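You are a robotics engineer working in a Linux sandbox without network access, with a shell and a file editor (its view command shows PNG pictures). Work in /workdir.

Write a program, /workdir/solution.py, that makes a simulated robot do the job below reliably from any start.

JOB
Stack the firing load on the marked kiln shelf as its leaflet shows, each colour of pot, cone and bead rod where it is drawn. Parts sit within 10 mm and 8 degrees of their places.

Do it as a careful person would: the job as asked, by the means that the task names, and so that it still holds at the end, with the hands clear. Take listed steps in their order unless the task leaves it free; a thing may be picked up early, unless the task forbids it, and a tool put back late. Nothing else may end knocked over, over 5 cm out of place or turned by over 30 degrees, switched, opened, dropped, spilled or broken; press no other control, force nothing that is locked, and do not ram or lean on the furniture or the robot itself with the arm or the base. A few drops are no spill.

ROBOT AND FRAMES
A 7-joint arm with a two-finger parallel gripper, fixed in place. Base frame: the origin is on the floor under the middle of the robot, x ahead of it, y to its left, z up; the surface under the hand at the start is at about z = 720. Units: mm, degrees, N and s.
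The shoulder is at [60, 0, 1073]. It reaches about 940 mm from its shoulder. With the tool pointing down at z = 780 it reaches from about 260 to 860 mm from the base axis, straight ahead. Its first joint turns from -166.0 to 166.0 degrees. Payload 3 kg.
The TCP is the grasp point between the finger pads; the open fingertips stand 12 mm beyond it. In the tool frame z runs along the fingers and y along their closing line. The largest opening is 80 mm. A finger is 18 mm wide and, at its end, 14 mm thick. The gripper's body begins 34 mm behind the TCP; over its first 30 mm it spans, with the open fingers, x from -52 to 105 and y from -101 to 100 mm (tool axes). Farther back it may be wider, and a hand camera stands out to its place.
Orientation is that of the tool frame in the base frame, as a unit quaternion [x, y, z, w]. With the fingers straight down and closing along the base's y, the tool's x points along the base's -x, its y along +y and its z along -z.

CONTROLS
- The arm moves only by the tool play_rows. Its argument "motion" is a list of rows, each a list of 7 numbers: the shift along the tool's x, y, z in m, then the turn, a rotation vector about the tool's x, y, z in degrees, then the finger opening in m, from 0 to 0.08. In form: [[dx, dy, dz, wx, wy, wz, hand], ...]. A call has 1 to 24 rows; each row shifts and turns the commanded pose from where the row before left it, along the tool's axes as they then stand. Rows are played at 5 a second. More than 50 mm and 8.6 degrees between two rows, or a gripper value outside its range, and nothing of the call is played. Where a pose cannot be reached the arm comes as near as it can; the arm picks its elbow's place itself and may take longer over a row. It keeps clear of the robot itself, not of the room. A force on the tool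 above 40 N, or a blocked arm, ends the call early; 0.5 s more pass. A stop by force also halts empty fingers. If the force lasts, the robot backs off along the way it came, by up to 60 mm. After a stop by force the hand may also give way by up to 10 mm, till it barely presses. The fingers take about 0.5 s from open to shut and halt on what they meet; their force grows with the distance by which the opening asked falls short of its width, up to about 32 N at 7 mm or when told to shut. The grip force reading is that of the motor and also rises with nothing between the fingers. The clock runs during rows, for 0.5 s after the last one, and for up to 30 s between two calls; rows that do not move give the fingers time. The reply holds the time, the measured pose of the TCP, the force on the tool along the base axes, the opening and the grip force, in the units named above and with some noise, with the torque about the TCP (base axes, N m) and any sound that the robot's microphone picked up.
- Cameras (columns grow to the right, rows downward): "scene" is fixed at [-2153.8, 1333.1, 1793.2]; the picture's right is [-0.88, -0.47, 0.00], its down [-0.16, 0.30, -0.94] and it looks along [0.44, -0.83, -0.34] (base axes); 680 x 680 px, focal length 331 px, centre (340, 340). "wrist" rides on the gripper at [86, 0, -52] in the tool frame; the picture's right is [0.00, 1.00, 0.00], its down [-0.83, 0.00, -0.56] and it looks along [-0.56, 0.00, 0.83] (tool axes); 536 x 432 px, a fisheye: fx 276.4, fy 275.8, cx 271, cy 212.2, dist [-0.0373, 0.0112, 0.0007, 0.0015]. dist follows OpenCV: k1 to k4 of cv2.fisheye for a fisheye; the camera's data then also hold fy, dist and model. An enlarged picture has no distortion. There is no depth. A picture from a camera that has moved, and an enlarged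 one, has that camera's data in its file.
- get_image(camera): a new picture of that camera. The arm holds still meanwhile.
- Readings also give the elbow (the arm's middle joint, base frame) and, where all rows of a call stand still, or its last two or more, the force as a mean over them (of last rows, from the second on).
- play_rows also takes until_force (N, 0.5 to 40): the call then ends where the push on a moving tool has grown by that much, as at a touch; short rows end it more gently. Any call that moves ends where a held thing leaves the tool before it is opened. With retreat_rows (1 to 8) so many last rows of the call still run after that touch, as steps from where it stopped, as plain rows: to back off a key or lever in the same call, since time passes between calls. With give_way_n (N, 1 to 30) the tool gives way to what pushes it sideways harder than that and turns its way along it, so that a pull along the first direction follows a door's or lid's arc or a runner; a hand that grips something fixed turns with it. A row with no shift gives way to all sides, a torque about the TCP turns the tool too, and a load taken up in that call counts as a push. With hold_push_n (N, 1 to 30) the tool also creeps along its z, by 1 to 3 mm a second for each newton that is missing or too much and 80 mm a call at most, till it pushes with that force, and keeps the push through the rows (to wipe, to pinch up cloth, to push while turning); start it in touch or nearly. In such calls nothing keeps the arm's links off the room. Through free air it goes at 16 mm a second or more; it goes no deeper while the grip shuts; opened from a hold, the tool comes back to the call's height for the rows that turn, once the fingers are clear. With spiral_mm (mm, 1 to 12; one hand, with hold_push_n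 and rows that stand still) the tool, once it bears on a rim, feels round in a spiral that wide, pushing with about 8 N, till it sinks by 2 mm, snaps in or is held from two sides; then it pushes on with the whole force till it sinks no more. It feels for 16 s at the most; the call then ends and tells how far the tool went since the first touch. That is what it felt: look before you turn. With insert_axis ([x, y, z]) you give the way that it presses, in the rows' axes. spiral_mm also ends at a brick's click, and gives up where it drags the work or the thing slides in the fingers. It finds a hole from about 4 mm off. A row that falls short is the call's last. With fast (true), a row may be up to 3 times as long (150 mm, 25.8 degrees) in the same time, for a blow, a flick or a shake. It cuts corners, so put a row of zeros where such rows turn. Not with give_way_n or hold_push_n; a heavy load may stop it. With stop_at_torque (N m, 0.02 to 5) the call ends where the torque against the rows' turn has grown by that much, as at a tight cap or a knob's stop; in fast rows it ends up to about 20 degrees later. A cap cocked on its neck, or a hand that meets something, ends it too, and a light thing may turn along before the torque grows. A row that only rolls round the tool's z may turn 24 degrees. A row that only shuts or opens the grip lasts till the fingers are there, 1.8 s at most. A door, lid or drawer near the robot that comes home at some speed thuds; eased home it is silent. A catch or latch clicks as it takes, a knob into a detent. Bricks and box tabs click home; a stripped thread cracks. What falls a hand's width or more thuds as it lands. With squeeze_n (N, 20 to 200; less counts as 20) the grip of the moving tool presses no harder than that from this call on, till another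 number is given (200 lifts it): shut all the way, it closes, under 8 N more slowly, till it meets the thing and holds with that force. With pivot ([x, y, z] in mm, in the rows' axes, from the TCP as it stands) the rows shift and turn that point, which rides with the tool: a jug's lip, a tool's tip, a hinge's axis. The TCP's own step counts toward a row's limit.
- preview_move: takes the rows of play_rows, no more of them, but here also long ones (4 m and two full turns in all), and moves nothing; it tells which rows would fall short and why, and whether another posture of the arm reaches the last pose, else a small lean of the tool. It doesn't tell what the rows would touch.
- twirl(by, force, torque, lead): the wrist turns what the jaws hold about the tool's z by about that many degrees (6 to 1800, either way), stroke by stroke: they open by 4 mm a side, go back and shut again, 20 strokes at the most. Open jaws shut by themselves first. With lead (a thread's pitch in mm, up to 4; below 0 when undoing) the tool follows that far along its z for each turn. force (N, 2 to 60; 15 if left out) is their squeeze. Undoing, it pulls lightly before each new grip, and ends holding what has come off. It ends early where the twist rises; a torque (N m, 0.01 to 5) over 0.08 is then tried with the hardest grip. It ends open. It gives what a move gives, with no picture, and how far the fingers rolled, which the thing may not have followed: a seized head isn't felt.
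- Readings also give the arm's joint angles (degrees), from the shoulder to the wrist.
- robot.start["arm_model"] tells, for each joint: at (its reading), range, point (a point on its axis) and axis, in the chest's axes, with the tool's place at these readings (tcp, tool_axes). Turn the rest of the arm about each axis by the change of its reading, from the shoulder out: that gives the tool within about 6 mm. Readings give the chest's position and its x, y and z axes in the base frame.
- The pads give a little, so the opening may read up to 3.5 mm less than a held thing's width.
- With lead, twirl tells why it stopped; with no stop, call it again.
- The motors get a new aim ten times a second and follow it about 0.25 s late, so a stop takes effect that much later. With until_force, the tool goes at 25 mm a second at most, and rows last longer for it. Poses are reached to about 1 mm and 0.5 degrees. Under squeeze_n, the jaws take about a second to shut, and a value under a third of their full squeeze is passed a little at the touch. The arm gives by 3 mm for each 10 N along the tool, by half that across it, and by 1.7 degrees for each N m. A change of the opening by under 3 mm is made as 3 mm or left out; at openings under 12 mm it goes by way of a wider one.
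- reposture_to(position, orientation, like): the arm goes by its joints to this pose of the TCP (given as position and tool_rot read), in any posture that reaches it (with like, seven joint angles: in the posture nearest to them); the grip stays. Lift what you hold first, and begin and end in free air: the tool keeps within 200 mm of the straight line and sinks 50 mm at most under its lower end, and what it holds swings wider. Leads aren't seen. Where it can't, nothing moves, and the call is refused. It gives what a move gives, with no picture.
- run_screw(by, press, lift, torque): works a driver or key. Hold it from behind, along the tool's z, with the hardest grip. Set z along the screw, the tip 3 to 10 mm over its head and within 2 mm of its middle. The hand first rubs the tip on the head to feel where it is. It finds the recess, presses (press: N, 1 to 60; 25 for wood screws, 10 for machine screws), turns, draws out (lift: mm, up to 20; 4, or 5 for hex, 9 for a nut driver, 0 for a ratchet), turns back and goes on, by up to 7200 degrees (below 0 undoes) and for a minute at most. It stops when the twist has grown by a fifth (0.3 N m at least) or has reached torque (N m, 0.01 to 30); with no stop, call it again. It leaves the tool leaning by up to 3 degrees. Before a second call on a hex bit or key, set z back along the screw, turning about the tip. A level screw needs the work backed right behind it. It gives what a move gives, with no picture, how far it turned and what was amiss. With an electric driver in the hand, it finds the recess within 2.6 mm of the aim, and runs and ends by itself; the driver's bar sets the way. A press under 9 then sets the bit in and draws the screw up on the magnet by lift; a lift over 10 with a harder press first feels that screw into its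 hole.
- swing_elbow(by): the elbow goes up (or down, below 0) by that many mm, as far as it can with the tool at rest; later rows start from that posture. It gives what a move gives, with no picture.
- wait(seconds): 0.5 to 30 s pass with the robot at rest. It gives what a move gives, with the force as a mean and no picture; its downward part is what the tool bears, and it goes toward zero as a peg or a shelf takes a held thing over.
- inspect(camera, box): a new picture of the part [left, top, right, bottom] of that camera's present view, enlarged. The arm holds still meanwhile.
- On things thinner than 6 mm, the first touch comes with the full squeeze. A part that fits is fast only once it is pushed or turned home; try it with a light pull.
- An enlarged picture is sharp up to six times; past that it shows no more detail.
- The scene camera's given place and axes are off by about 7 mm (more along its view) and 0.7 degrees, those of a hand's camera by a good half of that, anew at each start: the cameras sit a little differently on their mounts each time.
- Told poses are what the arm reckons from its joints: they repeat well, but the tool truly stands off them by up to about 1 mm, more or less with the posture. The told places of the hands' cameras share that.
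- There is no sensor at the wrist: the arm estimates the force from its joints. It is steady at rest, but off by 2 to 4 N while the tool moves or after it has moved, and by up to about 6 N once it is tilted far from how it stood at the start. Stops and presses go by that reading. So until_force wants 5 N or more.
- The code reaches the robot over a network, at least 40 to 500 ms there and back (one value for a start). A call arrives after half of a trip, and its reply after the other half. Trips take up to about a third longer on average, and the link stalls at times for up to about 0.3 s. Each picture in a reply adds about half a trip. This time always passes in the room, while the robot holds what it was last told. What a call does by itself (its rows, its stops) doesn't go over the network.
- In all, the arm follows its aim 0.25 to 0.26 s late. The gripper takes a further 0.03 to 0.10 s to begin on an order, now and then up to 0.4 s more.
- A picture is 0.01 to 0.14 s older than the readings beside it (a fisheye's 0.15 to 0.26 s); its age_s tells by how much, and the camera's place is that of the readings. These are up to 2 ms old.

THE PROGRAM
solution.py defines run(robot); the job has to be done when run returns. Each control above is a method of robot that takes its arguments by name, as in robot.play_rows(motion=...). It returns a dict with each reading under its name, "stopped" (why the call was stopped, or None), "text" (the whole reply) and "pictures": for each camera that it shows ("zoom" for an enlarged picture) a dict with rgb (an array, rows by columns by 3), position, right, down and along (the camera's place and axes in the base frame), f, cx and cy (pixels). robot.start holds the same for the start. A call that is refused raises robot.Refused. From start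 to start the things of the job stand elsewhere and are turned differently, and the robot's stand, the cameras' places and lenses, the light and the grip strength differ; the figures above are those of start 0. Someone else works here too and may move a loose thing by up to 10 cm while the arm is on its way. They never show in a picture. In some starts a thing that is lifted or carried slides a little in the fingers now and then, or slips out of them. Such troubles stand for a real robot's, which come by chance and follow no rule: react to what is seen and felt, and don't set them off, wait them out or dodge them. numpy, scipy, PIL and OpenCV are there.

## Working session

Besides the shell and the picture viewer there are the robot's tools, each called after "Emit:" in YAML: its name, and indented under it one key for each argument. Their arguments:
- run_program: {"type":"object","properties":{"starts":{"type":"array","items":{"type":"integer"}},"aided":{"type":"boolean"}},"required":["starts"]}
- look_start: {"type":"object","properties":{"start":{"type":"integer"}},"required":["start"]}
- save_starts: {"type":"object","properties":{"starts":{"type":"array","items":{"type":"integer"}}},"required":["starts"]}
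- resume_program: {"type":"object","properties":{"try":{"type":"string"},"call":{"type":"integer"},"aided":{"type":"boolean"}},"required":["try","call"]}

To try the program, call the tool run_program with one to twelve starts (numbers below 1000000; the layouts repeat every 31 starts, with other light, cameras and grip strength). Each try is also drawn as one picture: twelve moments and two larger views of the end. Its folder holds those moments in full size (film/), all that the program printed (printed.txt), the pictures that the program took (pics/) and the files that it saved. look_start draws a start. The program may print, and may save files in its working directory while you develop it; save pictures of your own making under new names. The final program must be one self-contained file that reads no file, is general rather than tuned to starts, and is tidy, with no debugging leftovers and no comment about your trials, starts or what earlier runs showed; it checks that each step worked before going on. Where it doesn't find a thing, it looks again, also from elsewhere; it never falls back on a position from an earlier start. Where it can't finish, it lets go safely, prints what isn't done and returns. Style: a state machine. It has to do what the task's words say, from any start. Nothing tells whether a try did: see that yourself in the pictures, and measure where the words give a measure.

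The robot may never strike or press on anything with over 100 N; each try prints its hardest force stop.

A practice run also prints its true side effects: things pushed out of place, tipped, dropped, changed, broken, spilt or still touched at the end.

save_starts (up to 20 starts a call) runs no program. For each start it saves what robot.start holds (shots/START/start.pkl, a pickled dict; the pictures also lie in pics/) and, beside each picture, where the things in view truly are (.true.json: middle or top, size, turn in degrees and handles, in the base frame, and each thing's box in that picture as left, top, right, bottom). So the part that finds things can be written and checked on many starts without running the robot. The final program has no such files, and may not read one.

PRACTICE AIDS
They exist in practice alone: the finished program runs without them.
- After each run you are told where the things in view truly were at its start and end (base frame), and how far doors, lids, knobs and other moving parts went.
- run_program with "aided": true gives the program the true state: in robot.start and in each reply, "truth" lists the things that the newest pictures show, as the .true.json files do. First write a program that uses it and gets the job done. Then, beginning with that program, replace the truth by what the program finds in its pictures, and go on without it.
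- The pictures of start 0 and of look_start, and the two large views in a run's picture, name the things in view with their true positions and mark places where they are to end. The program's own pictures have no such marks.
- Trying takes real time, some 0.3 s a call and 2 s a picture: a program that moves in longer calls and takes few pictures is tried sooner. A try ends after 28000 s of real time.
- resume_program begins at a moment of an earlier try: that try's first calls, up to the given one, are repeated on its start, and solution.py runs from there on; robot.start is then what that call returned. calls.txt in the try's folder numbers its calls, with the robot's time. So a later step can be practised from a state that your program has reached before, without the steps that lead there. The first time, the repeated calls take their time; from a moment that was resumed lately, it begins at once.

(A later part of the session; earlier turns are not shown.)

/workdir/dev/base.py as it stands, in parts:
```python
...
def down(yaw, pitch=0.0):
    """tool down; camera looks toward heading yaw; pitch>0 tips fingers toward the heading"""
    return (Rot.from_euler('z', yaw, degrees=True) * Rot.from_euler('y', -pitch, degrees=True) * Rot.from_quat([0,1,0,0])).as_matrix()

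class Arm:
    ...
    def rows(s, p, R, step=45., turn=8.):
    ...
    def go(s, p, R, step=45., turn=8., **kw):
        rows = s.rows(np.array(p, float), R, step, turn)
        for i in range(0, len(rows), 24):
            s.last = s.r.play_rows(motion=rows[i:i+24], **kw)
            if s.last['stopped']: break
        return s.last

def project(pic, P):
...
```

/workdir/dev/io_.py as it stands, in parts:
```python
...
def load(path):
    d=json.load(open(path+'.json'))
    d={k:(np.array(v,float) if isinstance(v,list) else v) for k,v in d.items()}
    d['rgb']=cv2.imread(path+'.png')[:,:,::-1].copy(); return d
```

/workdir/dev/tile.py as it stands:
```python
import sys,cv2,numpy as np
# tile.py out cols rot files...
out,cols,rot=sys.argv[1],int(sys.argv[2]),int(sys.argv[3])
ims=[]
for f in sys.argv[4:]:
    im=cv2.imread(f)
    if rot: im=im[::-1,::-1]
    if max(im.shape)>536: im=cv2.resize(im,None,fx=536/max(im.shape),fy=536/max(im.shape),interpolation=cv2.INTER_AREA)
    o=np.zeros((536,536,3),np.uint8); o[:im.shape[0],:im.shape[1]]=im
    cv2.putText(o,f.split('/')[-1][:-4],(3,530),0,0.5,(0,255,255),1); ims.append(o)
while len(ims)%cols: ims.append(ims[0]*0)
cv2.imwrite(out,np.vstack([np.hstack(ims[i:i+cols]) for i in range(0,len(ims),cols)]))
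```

View /workdir/dev/v.png

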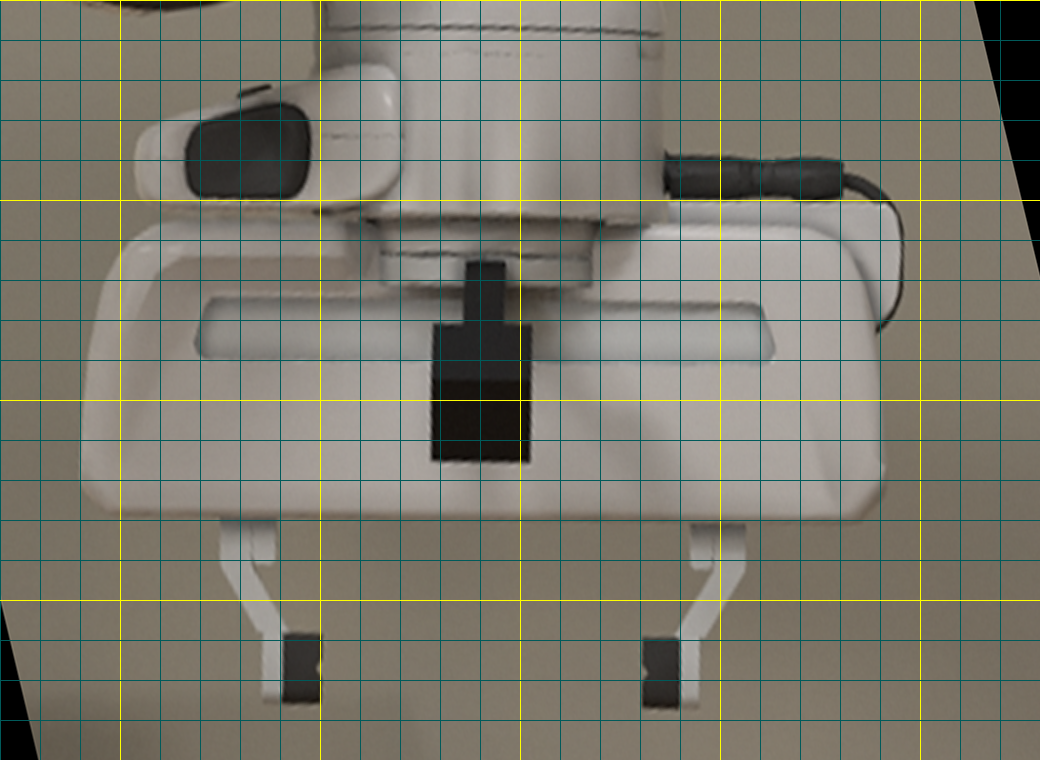

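```bash
cd /workdir
cat >> dev/base.py <<'E'

def rot(axis, deg):
    axis = np.asarray(axis, float)
    return Rot.from_rotvec(axis / np.linalg.norm(axis) * deg, degrees=True).as_matrix()

class Kin:
    HOME = np.array([0, -10, 0, 135, 0, 55, -45.])
    def __init__(s, start):
        m = start['arm_model']; base = np.array(start['chest position']); ax = np.array(start['chest axes']).T
        s.at = np.array(m['at']); s.lo, s.hi = np.array(m['range']).T
        s.pt = np.array(m['point']) @ ax.T + base; s.ax = np.array(m['axis']) @ ax.T
        s.ax /= np.linalg.norm(s.ax, axis=1, keepdims=True)
        s.tcp = ax @ np.array(m['tcp']) + base; s.R = Rot.from_matrix(ax @ np.array(m['tool_axes']).T).as_matrix()
    def fk(s, q):
        turns = Rot.from_rotvec(s.ax * np.radians(q - s.at)[:, None]).as_matrix()
        R, t = np.eye(3), np.zeros(3); pts, axs = np.zeros((7, 3)), np.zeros((7, 3))
        for i in range(7):
            pts[i] = R @ s.pt[i] + t; axs[i] = R @ s.ax[i]
            R = R @ turns[i]; t = pts[i] - R @ s.pt[i]
        return R @ s.tcp + t, R @ s.R, pts, axs
    def ik(s, p, R, seed, margin=6, pull=0.15):
        q = np.array(seed, float); lo, hi = s.lo + margin, s.hi - margin
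        mid, half = (lo + hi) / 2, (hi - lo) / 2
        for it in range(80):
            p1, R1, pts, axs = s.fk(q)
            e = np.r_[(p - p1) / 300, Rot.from_matrix(R @ R1.T).as_rotvec()]
            n = np.linalg.norm(e)
            if it > 25 and n < 1e-3: return q
            J = np.vstack([np.cross(axs, p1 - pts).T / 300, axs.T])
            Ji = J.T @ np.linalg.inv(J @ J.T + (1e-4 + 0.02 * min(n, 1)) * np.eye(6))
            x = (q - mid) / half
            g = -x**7 * 1.5; g[2] -= np.radians(q[2]) * 0.5
            dq = Ji @ e + (np.eye(7) - Ji @ J) @ g * (pull * 2 if it < 25 else 0)
            dq *= min(1, 0.5 / (np.abs(dq).max() + 1e-9))
            q = np.clip(q + np.degrees(dq), lo, hi)
        return None
E
python3 - <<'E'
import sys; sys.path.insert(0,'dev')
from base import *
np.set_printoptions(precision=0,suppress=True)
d=pickle.load(open('shots/0/start.pkl','rb')); K=Kin(d)
print(K.fk(np.array([100.7, -37.1, -93.2, 161.3, -131.0, 44.0, 118.7]))[0], K.fk(np.array([-28.9, -31.5, 84.0, 103.7, 43.8, 86.7, 118.7]))[0])
import json
B=set()
for s in range(16):
    t=json.load(open(f'shots/{s}/pics/000_wrist.true.json'))['things']
    x=[x for x in t if x['name']=='plain kiln shelf']
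    if x: B.add((*x[0]['centre'][:2],x[0]['yaw']))
rng=np.random.default_rng(0)
for px,py,yaw in sorted(B):
    u=np.array([np.cos(np.radians(yaw)),np.sin(np.radians(yaw)),0]); up=np.array([0,0,1.]); v=np.cross(up,u)
    c=np.array([px,py,0.]); m=c+255*u-15*v
    print(px,py,yaw,m)
    for side in (1,-1):
        def T(th):
            z=u*np.cos(np.radians(th))-up*np.sin(np.radians(th)); x=side*v
            return np.stack([x,np.cross(z,x),z],1)
        az=np.degrees(np.arctan2(py,px))
        q=None
        for j7 in (-150,-45,60):
            q=K.ik(c-80*u+[0,0,780],T(45),[az,0,0,120,0,50,j7])
            if q is not None: break
        if q is None: print('  none'); continue
        qs=[q]
        for P,th in ((c-80*u+[0,0,815],17),(c-80*u+[0,0,950],17),(m-80*u+[0,0,950],10),(m-80*u+[0,0,830],10)):
            q=K.ik(P,T(th),q if q is not None else qs[0]); qs.append(q)
        print('  ',side,*qs)
E
```

```text
[440. 129. 861.] [ 200.  550. 1149.]
272.0 506.0 -45.0 [442. 315.   0.]
   1 [  82.   48.    3.   92.  -36.   76. -120.] [  89.   62.    1.   71.  -46.  108. -122.] [  89.   47.    2.   78.  -48.  114. -128.] [  72.   25.   -0.  119.  -62.   97. -122.] [  71.   41.    0.  113.  -63.   92. -113.]
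   -1 [ 85.  48.  -1.  92. -34.  75.  59.] [ 91.  62.  -1.  71. -44. 107.  57.] [ 90.  47.   1.  78. -47. 113.  52.] [ 73.  25.  -2. 119. -62.  96.  58.] [ 73.  41.  -2. 113. -61.  91.  67.]
307.0 470.0 -45.0 [477. 279.   0.]
   1 [  78.   44.    3.  101.  -39.   71. -119.] [  86.   55.    1.   84.  -47.  102. -120.] [  86.   40.    2.   89.  -49.  109. -126.] [  67.   22.   -1.  124.  -67.   93. -121.] [  66.   39.   -0.  118.  -67.   89. -112.]
   -1 [ 81.  44.  -0. 101. -37.  70.  60.] [ 88.  55.  -2.  84. -46. 101.  60.] [ 87.  40.   0.  89. -48. 108.  53.] [ 68.  22.  -2. 124. -66.  93.  59.] [ 68.  39.  -2. 118. -66.  88.  68.]
307.0 541.0 -45.0 [477. 350.   0.]
   1 [  80.   54.    2.   80.  -37.   79. -124.] [  88.   71.    0.   55.  -49.  111. -129.] [  87.   55.    2.   64.  -51.  116. -134.] [  70.   31.   -0.  110.  -64.   97. -125.] [  69.   46.    0.  104.  -64.   93. -117.]
   -1 [ 83.  54.  -2.  81. -34.  78.  54.] [ 88.  71.  -1.  55. -48. 110.  50.] [ 88.  55.   0.  64. -51. 116.  46.] [ 71.  31.  -1. 110. -64.  97.  54.] [ 71.  46.  -2. 104. -63.  92.  62.]
308.0 470.0 -45.0 [478. 279.   0.]
   1 [  78.   44.    3.  100.  -39.   71. -119.] [  86.   55.    1.   84.  -48.  102. -120.] [  86.   40.    2.   89.  -49.  109. -126.] [  67.   23.   -1.  124.  -67.   93. -121.] [  65.   39.   -0.  118.  -67.   89. -112.]
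   -1 [ 81.  44.  -0. 101. -37.  70.  60.] [ 88.  55.  -2.  84. -46. 101.  60.] [ 87.  40.   0.  89. -48. 108.  53.] [ 68.  23.  -2. 124. -66.  92.  59.] [ 68.  39.  -2. 118. -66.  88.  68.]
308.0 541.0 -45.0 [478. 350.   0.]
   1 [  80.   54.    2.   80.  -37.   79. -124.] [  88.   71.    0.   55.  -49.  111. -129.] [  87.   55.    2.   64.  -52.  116. -134.] [  70.   31.   -0.  110.  -65.   97. -126.] [  69.   46.    0.  104.  -65.   93. -117.]
   -1 [ 83.  54.  -2.  81. -34.  78.  54.] [ 88.  71.  -1.  55. -48. 110.  50.] [ 88.  55.   0.  64. -51. 115.  45.] [ 71.  31.  -1. 110. -64.  97.  54.] [ 70.  46.  -2. 104. -63.  92.  62.]
343.0 435.0 -45.0 [513. 244.   0.]
   1 [  74.   40.    3.  107.  -43.   67. -119.] [  82.   51.    1.   93.  -50.   97. -118.] [  82.   35.    2.   98.  -51.  104. -125.] [  62.   21.   -1.  127.  -71.   89. -121.] [  60.   38.   -0.  121.  -72.   86. -111.]
   -1 [ 76.  40.  -0. 108. -41.  66.  60.] [ 85.  51.  -2.  93. -48.  96.  61.] [ 84.  35.  -0.  98. -50. 103.  54.] [ 63.  21.  -2. 127. -71.  89.  59.] [ 62.  38.  -2. 121. -72.  85.  69.]
343.0 506.0 -45.0 [513. 315.   0.]
   1 [  76.   50.    2.   89.  -40.   74. -124.] [  84.   62.    1.   71.  -50.  104. -125.] [  84.   47.    2.   78.  -52.  110. -131.] [  65.   28.   -1.  114.  -68.   93. -125.] [  64.   44.   -0.  108.  -69.   90. -117.]
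   -1 [ 80.  50.  -2.  90. -37.  73.  55.] [ 85.  62.  -1.  71. -49. 103.  54.] [ 85.  47.   0.  78. -51. 110.  48.] [ 66.  28.  -2. 114. -68.  93.  55.] [ 66.  44.  -2. 108. -68.  89.  63.]
378.0 400.0 -45.0 [548. 209.   0.]
   1 [  69.   37.    2.  113.  -47.   63. -119.] [  78.   47.    1.  101.  -53.   93. -117.] [  78.   31.    1.  106.  -53.  100. -125.] [  56.   19.   -2.  129.  -77.   86. -121.] [  55.   37.   -1.  123.  -78.   83. -111.]
   -1 [ 71.  37.   0. 113. -46.  63.  60.] [ 81.  47.  -2. 101. -51.  91.  63.] [ 80.  31.  -0. 106. -53.  99.  55.] [ 57.  19.  -2. 129. -76.  86.  59.] [ 56.  37.  -2. 123. -77.  83.  69.]
378.0 470.0 -45.0 [548. 279.   0.]
   1 [  72.   46.    2.   97.  -43.   70. -124.] [  80.   57.    0.   82.  -52.   99. -123.] [  80.   41.    1.   88.  -54.  105. -130.] [  60.   26.   -1.  117.  -72.   90. -125.] [  59.   42.   -0.  111.  -73.   87. -116.]
   -1 [ 75.  46.  -1.  97. -40.  69.  55.] [ 82.  57.  -2.  82. -51.  98.  56.] [ 81.  41.  -0.  88. -53. 104.  50.] [ 61.  26.  -2. 118. -72.  89.  55.] [ 60.  42.  -2. 111. -72.  86.  64.]
600.0 115.0 -90.0 [ 585. -140.    0.]
   1 [  29.   44.    1.  100.  -42.   69. -122.] [  37.   55.   -1.   85.  -50.   98. -122.] [  37.   40.    0.   90.  -52.  105. -129.] [  17.   25.   -2.  120.  -71.   90. -124.] [  15.   41.   -1.  114.  -72.   87. -114.]
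   -1 [ 32.  44.  -2. 100. -39.  68.  56.] [ 39.  55.  -3.  85. -49.  97.  57.] [ 39.  40.  -2.  91. -51. 104.  51.] [ 18.  25.  -3. 120. -71.  90.  56.] [ 17.  41.  -2. 114. -71.  86.  66.]
650.0 165.0 -90.0 [635. -90.   0.]
   1 [  32.   55.    1.   80.  -39.   77. -127.] [  39.   70.   -1.   58.  -51.  107. -131.] [  39.   54.    0.   66.  -53.  112. -136.] [  20.   33.   -1.  107.  -68.   94. -128.] [  19.   48.   -0.  101.  -69.   91. -120.]
   -1 [ 35.  55.  -4.  80. -35.  76.  51.] [ 40.  70.  -2.  58. -50. 106.  49.] [ 40.  54.  -1.  67. -53. 111.  44.] [ 21.  33.  -2. 107. -68.  94.  52.] [ 20.  48.  -2. 101. -68.  90.  60.]
```

```bash
cd /workdir; cat >> dev/base.py <<'E'

def quat(R): return [float(x) for x in Rot.from_matrix(R).as_quat()]
def zoom_at(robot, cam, pic, P, half):
    u,v = project(pic, P)[0]
    return robot.inspect(camera=cam, box=[int(u-half),int(v-half),int(u+half),int(v+half)])
def brief(tag, a, p=None, R=None):
    r=a.last
    e='' if p is None else ' err %s %.2f'%(np.round(a.p-p,1), np.degrees(Rot.from_matrix(a.R.T@R).magnitude()))
    print(tag, 't',r['clock'],'p',r['position'],e,'F',r.get('mean force',r['ft_force']),'T',r['torque'],'o',r['opening'],r['grip_force'],'q',np.round(r['joint angles']),r['stopped'])
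def jump(a,K,p,R,j7=None):
    p=np.array(p,float); az=np.degrees(np.arctan2(p[1],p[0]-60)); best=None
    for s7 in ((-150,-45,60) if j7 is None else (j7,)):
        q=K.ik(p,R,[az,10,0,120,0,50,s7])
        if q is not None and (best is None or abs(q[2])<abs(best[2])): best=q
    a.last=a.r.reposture_to(position=[float(x) for x in p],orientation=quat(R),like=[float(x) for x in best])
    brief('jump',a,p,R)
def path(a, poses, **kw):
    p0,R0=a.p,a.R; rows=[]
    for p,R,w in poses:
        rows.append([*map(float,R0.T@(p-p0)/1000),*map(float,Rot.from_matrix(R0.T@R).as_rotvec(degrees=True)),w/1000]); p0,R0=p,R
    a.open=poses[-1][2]
    for i in range(0,len(rows),24): a.last=a.r.play_rows(motion=rows[i:i+24],**kw)
def grip(a,w,n=3,**kw):
    a.open=w; a.last=a.r.play_rows(motion=[[0,0,0,0,0,0,w/1000]]*n,**kw)
E
cat dev/base.py > solution.py; cat >> solution.py <<'E'

def run(robot):
    a = Arm(robot); K=Kin(robot.start); sc=robot.start['pictures']['scene']
    u=np.array([1,-1,0])/2**.5; up=np.array([0,0,1.]); v=np.cross(up,u)
    m=np.array([477,350,0.]); c=np.array([307.3,541,0.])
    for (x,y,yaw),(tu,tv) in zip(((62,498,112),(148,523,41),(213,439,94)),((0,68),(68,-68),(-68,-68))):
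        a.open=50
        jump(a,K,[x,y,900],down(yaw)); P=np.array([x,y,791.])
        a.go(P,down(yaw),step=25); brief('at',a,P,down(yaw))
        a.go(P,down(yaw)); brief('at2',a,P,down(yaw))
        grip(a,0); brief('grip',a)
        a.go([x,y,920],down(yaw)); grip(a,0); brief('up',a)
        T=m+tu*u+tv*v
        jump(a,K,T+[0,0,920],down(45)); P=T+[0,0,803]
        a.go(P,down(45),step=25); brief('over',a,P,down(45))
        a.go(P-[0,0,8],down(45),step=2,until_force=5); brief('touch',a)
        grip(a,45); a.go(T+[0,0,900],down(45))
    def T(th):
        z=u*np.cos(np.radians(th))-up*np.sin(np.radians(th)); x=v
        return np.stack([x,np.cross(z,x),z],1)
    def tool(phi,th,w,drop=0):
        f=np.radians(phi); R=T(th); n=np.cross(v,R[:,2]); n*=np.sign(n[2])
        contact=c+46.5*u-10*v+770*up+(136.5-15)*(-np.cos(f)*u+np.sin(f)*up)
        return contact+w/2*n+5.5*R[:,2]-drop*up,R,w
    a.open=80
    p,R,_=tool(0,30,80,4)
    jump(a,K,p-45*u+[0,0,150],R)
    a.go(p-45*u,R,step=20); brief('pre',a,p-45*u,R)
    a.go(p,R,step=10); brief('in',a,p,R)
    robot.get_image(camera='wrist'); zoom_at(robot,'scene',sc,c+[0,0,800],30)
    path(a,[tool(f,30-f,80) for f in np.arange(0,10.1,1)]); brief('lifted',a)
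    robot.get_image(camera='wrist')
    path(a,[tool(f,20,80-(f-10)*6.8) for f in np.arange(10.5,20.1,.5)]); brief('closed',a)
    grip(a,0); brief('shut',a)
    robot.get_image(camera='wrist'); zoom_at(robot,'scene',sc,c+[0,0,800],30)
    a.go(a.p+[0,0,100],T(20),step=10); grip(a,0,5); brief('up',a)
    robot.get_image(camera='wrist'); zoom_at(robot,'scene',sc,c+[0,0,900],30)
    a.go(a.p,T(10),turn=2); grip(a,0,10); brief('level',a)
    robot.get_image(camera='wrist'); zoom_at(robot,'scene',sc,c+[0,0,900],30)
E
```

```text
(no output)
```

Emit:
run_program:
  starts: [1]
  aided: true

```text
start 1: the program ran to its end; ended at 80 s after 52 calls; force stops 0; side effects: firing upper is still touched; picture: runs/006_start1/film.png
truly, at the start (base frame, mm): kiln stilt middle [565.0, 219.0, 737.0], turned -32.0 degrees; little pink pot middle [704.0, 223.0, 749.0], turned -45.0 degrees; little green pot middle [643.0, 283.0, 749.0], turned -45.0 degrees; tall kiln post middle [62.0, 498.0, 765.0], turned -158.0 degrees; tall kiln post middle [148.0, 523.0, 765.0], turned -49.0 degrees; tall kiln post middle [213.0, 439.0, 765.0], turned -86.0 degrees; plain kiln shelf middle [307.0, 541.0, 774.0], turned -45.0 degrees; cone holder middle [334.0, 257.0, 738.0], turned -93.0 degrees; red witness cone middle [267.0, 387.0, 759.0], turned -45.0 degrees; yellow witness cone middle [270.0, 334.0, 759.0], turned -45.0 degrees; grey witness cone middle [225.0, 345.0, 759.0], turned -45.0 degrees; bead rack middle [455.0, 154.0, 751.0], turned -76.0 degrees; orange bead rod middle [622.0, 50.0, 750.0], turned -45.0 degrees; purple bead rod middle [587.0, 14.0, 750.0], turned -45.0 degrees; kiln board middle [445.0, 318.0, 745.0], turned -45.0 degrees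; marked kiln shelf middle [477.0, 350.0, 734.0], turned -45.0 degrees
truly, at the end (base frame, mm): kiln stilt middle [565.0, 219.0, 737.0], turned -32.0 degrees; kiln stilt middle [642.0, 202.0, 737.0], turned 46.0 degrees; little green pot middle [643.0, 283.0, 749.0], turned -45.0 degrees; tall kiln post middle [525.0, 399.0, 774.0], turned 135.0 degrees; tall kiln post middle [478.0, 254.0, 774.0], turned -45.0 degrees; tall kiln post middle [379.0, 349.0, 774.0], turned -135.0 degrees; plain kiln shelf middle [316.0, 534.0, 904.0], turned -45.0 degrees; cone holder middle [334.0, 257.0, 738.0], turned -93.0 degrees; red witness cone middle [267.0, 387.0, 759.0], turned -45.0 degrees; yellow witness cone middle [270.0, 334.0, 759.0], turned -45.0 degrees; grey witness cone middle [225.0, 345.0, 759.0], turned -45.0 degrees; bead rack middle [455.0, 154.0, 751.0], turned -76.0 degrees; kiln board middle [445.0, 318.0, 745.0], turned -45.0 degrees; marked kiln shelf middle [477.0, 350.0, 734.0], turned -45.0 degrees; firing load leaflet middle [626.0, 549.0, 853.0], turned -43.0 degrees
0. ] 0.20 F [-1.8, 2.3, -2.0] T [-0.02, -0.09, -0.1] o 45.0 0.0 q [ 65.   3.   6. 144.  -1.  33. -23.] None
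at t 39.0 p [212.4, 439.0, 791.0]  err [-0.6  0.   0. ] 0.20 F [0.1, 0.4, -3.6] T [0.08, 0.13, 0.05] o 50.1 0.1 q [ 68.  20.   2. 143.  -2.  17. -21.] None
at2 t 40.5 p [212.6, 440.1, 791.0]  err [-0.4  1.1  0. ] 0.62 F [0.2, 0.3, -0.5] T [0.06, 0.09, -0.01] o 50.1 0.0 q [ 68.  20.   2. 143.  -3.  16. -22.] None
grip t 41.9 p [212.6, 439.9, 790.9]  F [0.09, 0.25, -0.29] T [0.08, 0.1, -0.01] o 24.9 29.9 q [ 68.  20.   2. 143.  -2.  16. -22.] None
up t 44.3 p [213.1, 438.9, 919.9]  F [-1.11, 0.41, -2.52] T [0.13, -0.15, -0.24] o 24.9 29.5 q [ 66.   0.   5. 144.   0.  36. -23.] None
jump t 45.7 p [381.2, 349.1, 919.3]  err [ 0.4 -0.9 -0.7] 0.27 F [0.3, 1.4, -2.2] T [-0.19, 0.27, -0.23] o 24.9 29.9 q [ 53.   2.  -6. 142.   0.  36.   2.] None
over t 47.3 p [380.3, 350.4, 803.6]  err [-0.5  0.4  0.6] 0.21 F [-1.2, 2.2, -0.9] T [-0.1, 0.02, -0.05] o 24.9 30.1 q [ 47.  19.   1. 142.  -0.  20.   3.] None
touch t 48.9 p [380.1, 350.5, 800.1]  F [-1.0, 0.9, -0.8] T [0.09, 0.04, 0.07] o 24.9 30.3 q [ 47.  20.   1. 141.  -1.  19.   3.] stopped in row 5: the force on the tool changed by as much as was asked; the commanded pose now lies on the row's line, as far along as the tool got
jump t 55.4 p [232.9, 601.3, 948.1]  err [0.  0.  0.2] 0.27 F [1.0, -4.1, 0.3] T [0.44, 0.13, 0.02] o 45.0 0.1 q [  86.   48.    3.   72.  -44.  106. -131.] None
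pre t 57.6 p [232.6, 601.9, 797.5]  err [-0.3  0.6 -0.4] 0.13 F [-0.5, -3.9, -0.5] T [0.23, 0.07, 0.23] o 80.1 0.1 q [  84.   63.    4.   66.  -43.   99. -124.] None
in t 59.2 p [264.2, 568.5, 798.0]  err [-0.5 -1.   0.1] 0.33 F [0.5, -2.2, -0.4] T [0.04, 0.32, 0.13] o 80.1 0.0 q [  81.   57.    4.   78.  -45.   93. -122.] None
lifted t 62.3 p [262.2, 572.8, 825.8]  F [2.8, -2.8, -3.2] T [0.01, 0.0, -0.3] o 80.1 0.0 q [  85.   61.    1.   71.  -48.  104. -125.] None
closed t 68.0 p [257.6, 576.0, 815.9]  F [0.1, -3.5, -3.6] T [0.24, 0.1, -0.02] o 12.0 0.4 q [  86.   63.    1.   68.  -47.  105. -125.] None
shut t 70.2 p [257.4, 576.3, 816.0]  F [0.58, -3.41, -2.47] T [0.18, 0.35, -0.18] o 9.0 30.2 q [  86.   62.    1.   69.  -47.  104. -125.] None
up t 75.4 p [256.8, 576.8, 916.1]  F [0.71, -3.67, -7.41] T [0.35, 0.28, 0.06] o 9.0 29.9 q [  87.   52.   -0.   74.  -48.  108. -130.] None
level t 80.0 p [256.3, 577.9, 916.8]  F [-1.67, -3.2, -7.84] T [0.21, 0.04, 0.17] o 9.0 30.1 q [  90.   58.   -3.   68.  -52.  116. -132.] None
```

```bash
cd /workdir; P=runs/006_start1/pics; head -22 runs/006_start1/printed.txt | cut -c1-200; python3 dev/tile.py dev/v.png 3 1 $(ls $P/*wrist.png | tail -5) ; python3 dev/tile.py dev/v2.png 4 0 $(ls $P/*zoom.png)
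```

```text
jump t 2.9 p [61.8, 498.3, 900.4]  err [-0.2  0.3  0.4] 0.12 F [-0.7, 2.2, -1.2] T [-0.05, 0.09, -0.06] o 80.1 0.1 q [ 85.   8.   5. 138.  -1.  35. -21.] None
at t 4.5 p [62.2, 497.5, 790.0]  err [ 0.2 -0.5 -1. ] 0.16 F [-0.4, 0.6, -2.5] T [0.26, -0.04, -0.11] o 50.1 0.1 q [ 87.  24.   2. 137.  -3.  20. -20.] None
at2 t 5.3 p [62.5, 498.3, 791.6]  err [0.5 0.3 0.6] 0.12 F [-1.9, 1.0, -1.7] T [0.04, -0.29, -0.06] o 50.1 0.0 q [ 87.  23.   2. 137.  -3.  20. -20.] None
grip t 6.7 p [62.5, 498.3, 791.5]  F [-1.98, 1.09, -1.78] T [0.04, -0.33, -0.05] o 24.9 30.2 q [ 87.  23.   2. 137.  -3.  20. -20.] None
up t 9.1 p [62.2, 497.3, 920.0]  F [-0.43, 1.43, -1.66] T [-0.18, 0.14, -0.17] o 24.9 30.4 q [ 84.   5.   6. 137.  -1.  38. -22.] None
jump t 11.3 p [525.9, 397.4, 920.2]  err [ 0.8 -0.7  0.2] 0.12 F [0.7, 1.2, -1.6] T [-0.03, 0.23, -0.02] o 24.9 30.2 q [ 41.  22.  -0. 113.   0.  46.  -5.] None
over t 12.9 p [524.4, 398.3, 802.7]  err [-0.7  0.2 -0.3] 0.16 F [-1.2, 0.6, -1.9] T [0.27, 0.04, -0.01] o 24.9 30.2 q [ 40.  34.   0. 113.  -0.  33.  -4.] None
touch t 14.3 p [525.2, 399.5, 800.5]  F [-0.6, 0.3, 0.6] T [-0.03, -0.16, -0.03] o 24.9 30.1 q [ 41.  35.   0. 113.  -0.  33.  -4.] stopped in row 4: the force on the tool changed by as much as was as
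jump t 19.6 p [148.8, 522.8, 899.8]  err [ 0.8 -0.2 -0.2] 0.11 F [-0.6, 1.8, -1.2] T [-0.09, -0.12, -0.06] o 45.0 0.1 q [ 78.  12.   2. 131.  -1.  37.  40.] None
at t 21.9 p [147.4, 523.0, 791.0]  err [-0.6  0.   0. ] 0.16 F [-0.2, 1.0, -1.4] T [0.15, 0.17, 0.13] o 50.1 0.1 q [ 78.  27.   2. 130.  -2.  23.  41.] None
at2 t 22.7 p [148.0, 522.7, 791.0]  err [ 0.  -0.3  0. ] 0.40 F [-0.2, 1.7, -1.9] T [0.07, 0.13, 0.0] o 50.1 0.0 q [ 78.  27.   2. 130.  -2.  23.  41.] None
grip t 24.1 p [147.7, 522.9, 791.0]  F [-0.11, 1.7, -1.88] T [0.06, 0.11, 0.01] o 24.9 30.1 q [ 78.  27.   2. 130.  -2.  23.  41.] None
up t 26.5 p [147.7, 523.2, 920.2]  F [-2.53, 1.62, -2.41] T [0.01, -0.04, -0.32] o 24.9 30.9 q [ 77.  10.   4. 131.  -1.  40.  40.] None
jump t 29.3 p [476.3, 255.0, 919.7]  err [-0.7  1.2 -0.3] 0.28 F [-0.4, 2.0, -1.8] T [-0.14, 0.14, -0.08] o 24.9 30.3 q [ 35.   4.  -4. 139.   0.  37. -13.] None
over t 30.9 p [476.9, 253.4, 803.7]  err [-0.1 -0.4  0.7] 0.21 F [-0.9, 2.4, -3.3] T [-0.18, -0.14, -0.18] o 24.9 30.1 q [ 34.  20.  -2. 139.   2.  21. -16.] None
touch t 32.3 p [477.1, 253.2, 800.0]  F [-1.1, 1.1, -1.5] T [-0.2, -0.03, -0.03] o 24.9 29.9 q [ 34.  21.  -2. 139.   2.  20. -16.] stopped in row 4: the force on the tool changed by as much as was as
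jump t 37.4 p [214.2, 438.9, 900.0]  err [ 1.2 -0.1  0. ] 0.20 F [-1.8, 2.3, -2.0] T [-0.02, -0.09, -0.1] o 45.0 0.0 q [ 65.   3.   6. 144.  -1.  33. -23.] None
at t 39.0 p [212.4, 439.0, 791.0]  err [-0.6  0.   0. ] 0.20 F [0.1, 0.4, -3.6] T [0.08, 0.13, 0.05] o 50.1 0.1 q [ 68.  20.   2. 143.  -2.  17. -21.] None
at2 t 40.5 p [212.6, 440.1, 791.0]  err [-0.4  1.1  0. ] 0.62 F [0.2, 0.3, -0.5] T [0.06, 0.09, -0.01] o 50.1 0.0 q [ 68.  20.   2. 143.  -3.  16. -22.] None
grip t 41.9 p [212.6, 439.9, 790.9]  F [0.09, 0.25, -0.29] T [0.08, 0.1, -0.01] o 24.9 29.9 q [ 68.  20.   2. 143.  -2.  16. -22.] None
up t 44.3 p [213.1, 438.9, 919.9]  F [-1.11, 0.41, -2.52] T [0.13, -0.15, -0.24] o 24.9 29.5 q [ 66.   0.   5. 144.   0.  36. -23.] None
jump t 45.7 p [381.2, 349.1, 919.3]  err [ 0.4 -0.9 -0.7] 0.27 F [0.3, 1.4, -2.2] T [-0.19, 0.27, -0.23] o 24.9 29.9 q [ 53.   2.  -6. 142.   0.  36.   2.] None
```

View /workdir/dev/v.png

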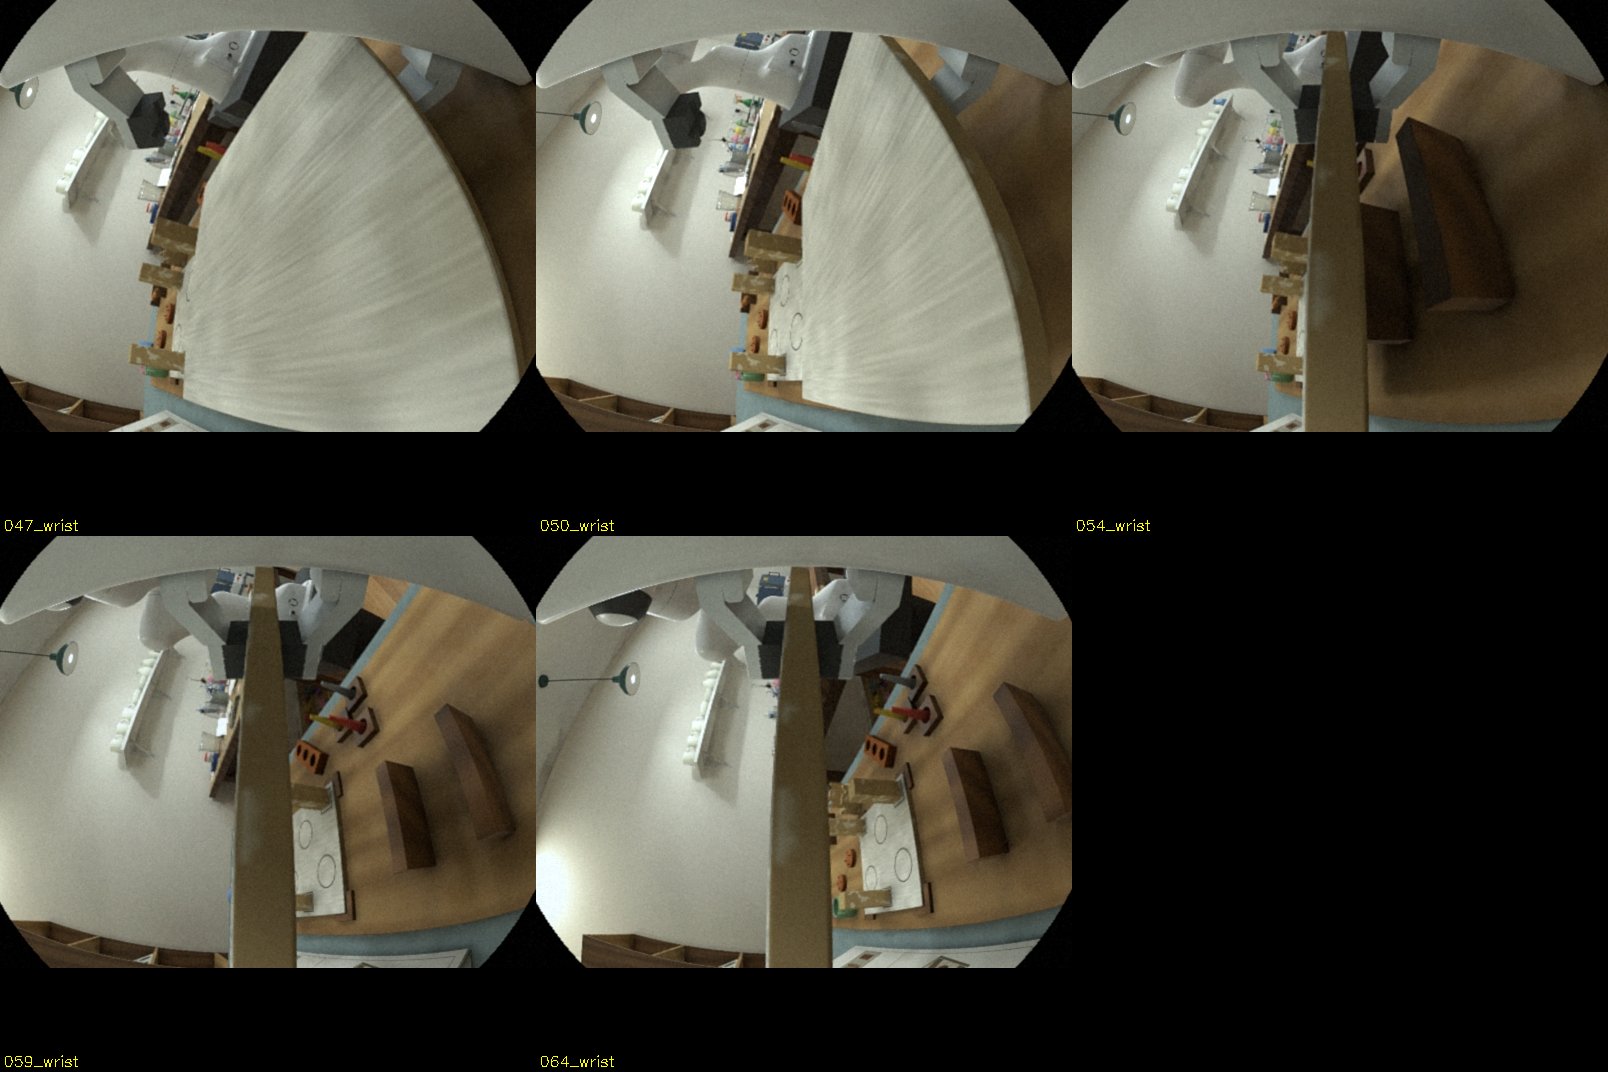

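View /workdir/dev/v2.png

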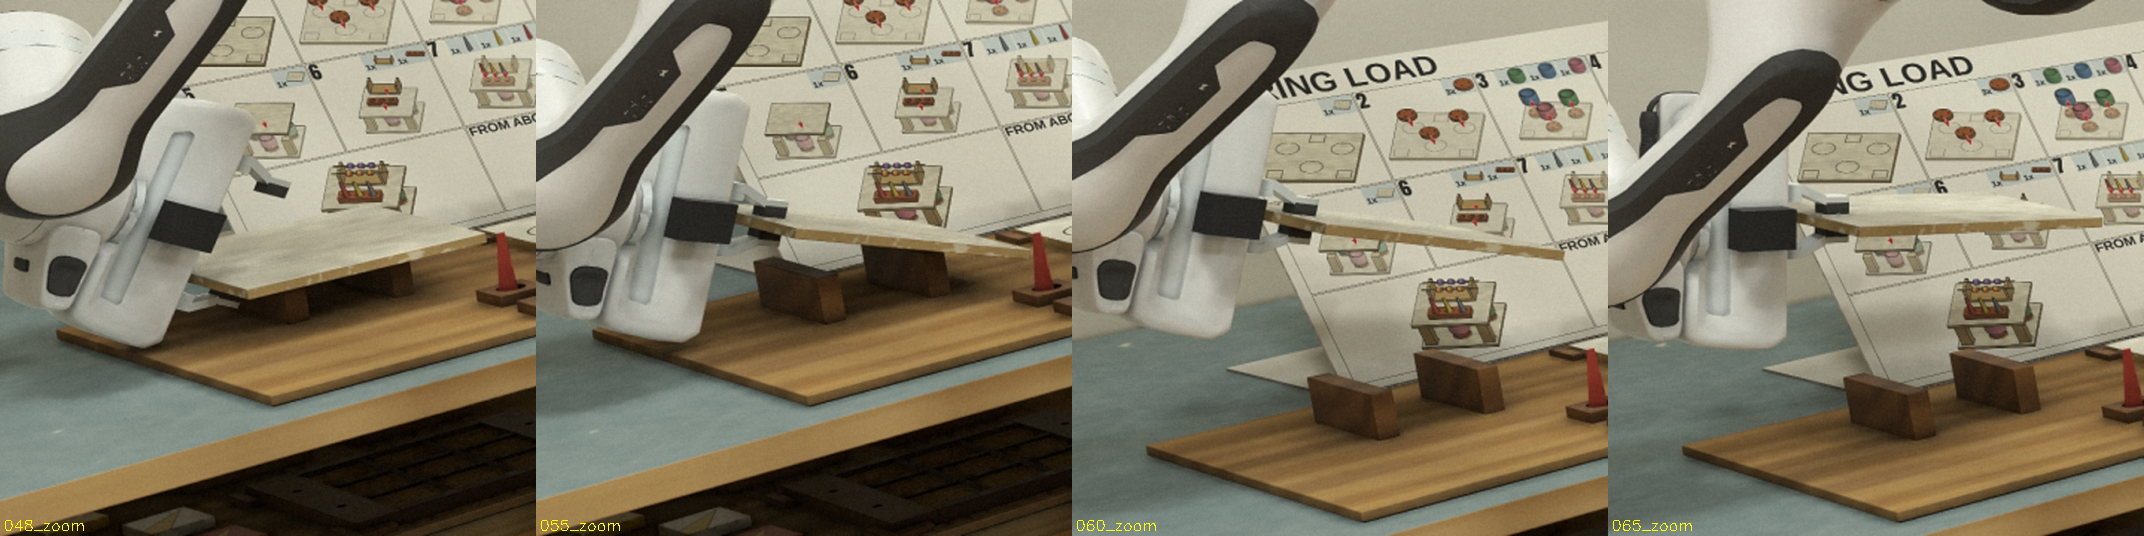

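```bash
cd /workdir
cat dev/base.py > solution.py; cat >> solution.py <<'E'

def run(robot):
    a = Arm(robot); a.open=0
    sc=pickle.load(open('/workdir/shots/1/start.pkl','rb'))['pictures']['scene'] if 0 else robot.get_image(camera='scene')['pictures']['scene']
    u=np.array([1,-1,0])/2**.5; up=np.array([0,0,1.]); v=np.cross(up,u)
    m=np.array([477,350,0.])
    R0=np.stack([v,np.cross(u,v),u],1); p0=m+813.5*up-74.2*u-10*v
    H=m+80.5*u-55.5*v+809*up; ax=(-u+2*v)/5**.5
    def tool(phi,w):
        Q=rot(ax,phi); return H+Q@(p0+(max(w,9)-9)/2*up-H),Q@R0,w
    p,R,_=tool(11,0); print(p,R)
    a.go(p+[0,0,90],R,step=15,turn=2); brief('over',a)
    a.go(p+[0,0,6],R,step=10); a.go(p+[0,0,6],R); brief('near',a,p,R)
    a.go(p,R,step=1.5); brief('on',a,p,R)
    robot.get_image(camera='wrist'); zoom_at(robot,'scene',sc,m+[0,0,800],30)
    path(a,[tool(11*(1-k),12+52*k) for k in np.linspace(0,1,14)]); brief('down',a)
    robot.get_image(camera='wrist'); zoom_at(robot,'scene',sc,m+[0,0,800],30)
    grip(a,76); a.go(a.p-50*u,a.R,step=10); brief('out',a)
    robot.get_image(camera='wrist'); zoom_at(robot,'scene',sc,m+[0,0,800],30)
    a.go(a.p+[0,0,150],a.R)
    a.go(m+[0,0,1000]-100*v,down(45))
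    r=robot.get_image(camera='wrist'); print([t for t in r['truth'] if 'shelf' in t['name'] or 'post' in t['name']])
E
```

```text
(no output)
```

Emit:
resume_program:
  try: "runs/006_start1"
  call: 50
  aided: true

```text
start 1: the program ran to its end; ended at 103 s after 17 calls; force stops 1, the hardest at 51 N; side effects: none; picture: runs/007_start1/film.png
truly, at the start (base frame, mm): kiln stilt middle [565.0, 219.0, 737.0], turned -32.0 degrees; little pink pot middle [704.0, 223.0, 749.0], turned -45.0 degrees; little green pot middle [643.0, 283.0, 749.0], turned -45.0 degrees; tall kiln post middle [62.0, 498.0, 765.0], turned -158.0 degrees; tall kiln post middle [148.0, 523.0, 765.0], turned -49.0 degrees; tall kiln post middle [213.0, 439.0, 765.0], turned -86.0 degrees; plain kiln shelf middle [307.0, 541.0, 774.0], turned -45.0 degrees; cone holder middle [334.0, 257.0, 738.0], turned -93.0 degrees; red witness cone middle [267.0, 387.0, 759.0], turned -45.0 degrees; yellow witness cone middle [270.0, 334.0, 759.0], turned -45.0 degrees; grey witness cone middle [225.0, 345.0, 759.0], turned -45.0 degrees; bead rack middle [455.0, 154.0, 751.0], turned -76.0 degrees; orange bead rod middle [622.0, 50.0, 750.0], turned -45.0 degrees; purple bead rod middle [587.0, 14.0, 750.0], turned -45.0 degrees; kiln board middle [445.0, 318.0, 745.0], turned -45.0 degrees; marked kiln shelf middle [477.0, 350.0, 734.0], turned -45.0 degrees
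truly, at the end (base frame, mm): kiln stilt middle [566.0, 218.0, 737.0], turned -31.0 degrees; little pink pot middle [704.0, 223.0, 749.0], turned -45.0 degrees; kiln stilt middle [642.0, 202.0, 737.0], turned 46.0 degrees; little blue pot middle [785.0, 79.0, 746.0], turned 148.0 degrees; kiln stilt middle [747.0, 165.0, 737.0], turned -164.0 degrees; little green pot middle [643.0, 283.0, 749.0], turned -45.0 degrees; tall kiln post middle [469.0, 448.0, 774.0], turned 163.0 degrees; tall kiln post middle [392.0, 285.0, 748.0], turned -135.0 degrees; tall kiln post middle [374.0, 357.0, 774.0], turned -117.0 degrees; plain kiln shelf middle [521.0, 339.0, 743.0], turned -39.0 degrees; cone holder middle [334.0, 257.0, 738.0], turned -93.0 degrees; red witness cone middle [267.0, 387.0, 759.0], turned -45.0 degrees; yellow witness cone middle [271.0, 334.0, 759.0], turned -45.0 degrees; grey witness cone middle [225.0, 345.0, 759.0], turned -45.0 degrees; bead rack middle [455.0, 154.0, 751.0], turned -76.0 degrees; orange bead rod middle [622.0, 50.0, 750.0], turned -45.0 degrees
[420.33326785 394.43903574 835.93653658] [[ 0.69931186  0.18101731  0.69151693]
 [ 0.70970509 -0.0603391  -0.70191016]
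 [-0.08533238  0.98162718 -0.17066475]]
over t 84.1 p [420.5, 393.8, 925.5]  F [1.8, -3.1, -8.1] T [0.04, 0.38, -0.1] o 9.0 30.0 q [  76.   33.   -8.  112.  -62.   92. -129.] None
near t 87.3 p [420.5, 394.1, 842.1]  err [ 0.2 -0.3  6.2] 0.12 F [-0.4, -4.2, -6.4] T [0.52, 0.37, 0.2] o 9.0 29.7 q [  75.   44.   -7.  107.  -61.   90. -124.] None
on t 88.9 p [419.9, 394.9, 836.9]  err [-0.4  0.5  1. ] 0.12 F [1.1, -4.9, -6.6] T [0.54, 0.35, 0.11] o 9.0 30.0 q [  75.   44.   -7.  107.  -61.   89. -123.] None
down t 92.6 p [416.9, 396.1, 846.8]  F [-1.6, -10.1, 18.0] T [1.88, 2.3, 0.73] o 64.5 1.2 q [  77.   45.   -8.  107.  -63.   93. -119.] None
out t 95.2 p [414.2, 399.2, 848.0]  F [-2.1, -5.7, -3.0] T [0.31, -0.12, 0.38] o 76.8 1.1 q [  78.   45.   -9.  107.  -62.   92. -120.] stopped in row 3: the force on the tool passed its limit at 51 N (the readings are from after the stop); the commanded pose is now the measured one
[{'name': 'tall kiln post', 'centre': [469.0, 448.0, 774.0], 'size': [25.0, 25.0, 70.0], 'yaw': 163.0, 'tilt': 0, 'foot_top_z': [739.0, 809.0]}, {'name': 'tall kiln post', 'centre': [392.0, 285.0, 748.0], 'size': [25.0, 25.0, 70.0], 'yaw': -135.0, 'tilt': 96, 'foot_top_z': [730.0, 766.0]}, {'name': 'tall kiln post', 'centre': [374.0, 357.0, 774.0], 'size': [25.0, 25.0, 70.0], 'yaw': -117.0, 'tilt': 0, 'foot_top_z': [739.0, 809.0]}, {'name': 'plain kiln shelf', 'centre': [521.0, 339.0, 743.0], 'size': [180.0, 180.0, 9.0], 'yaw': -39.0, 'tilt': 0, 'foot_top_z': [739.0, 748.0]}]
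```

```bash
cd /workdir; P=runs/007_start1/pics; ls $P | grep png; python3 dev/tile.py dev/v.png 3 0 $(ls $P/*zoom.png | tail -3) $(ls $P/*wrist.png | tail -4 | head -3)
```

```text
065_scene.png
071_wrist.png
072_zoom.png
075_wrist.png
076_zoom.png
079_wrist.png
080_zoom.png
084_wrist.png
```

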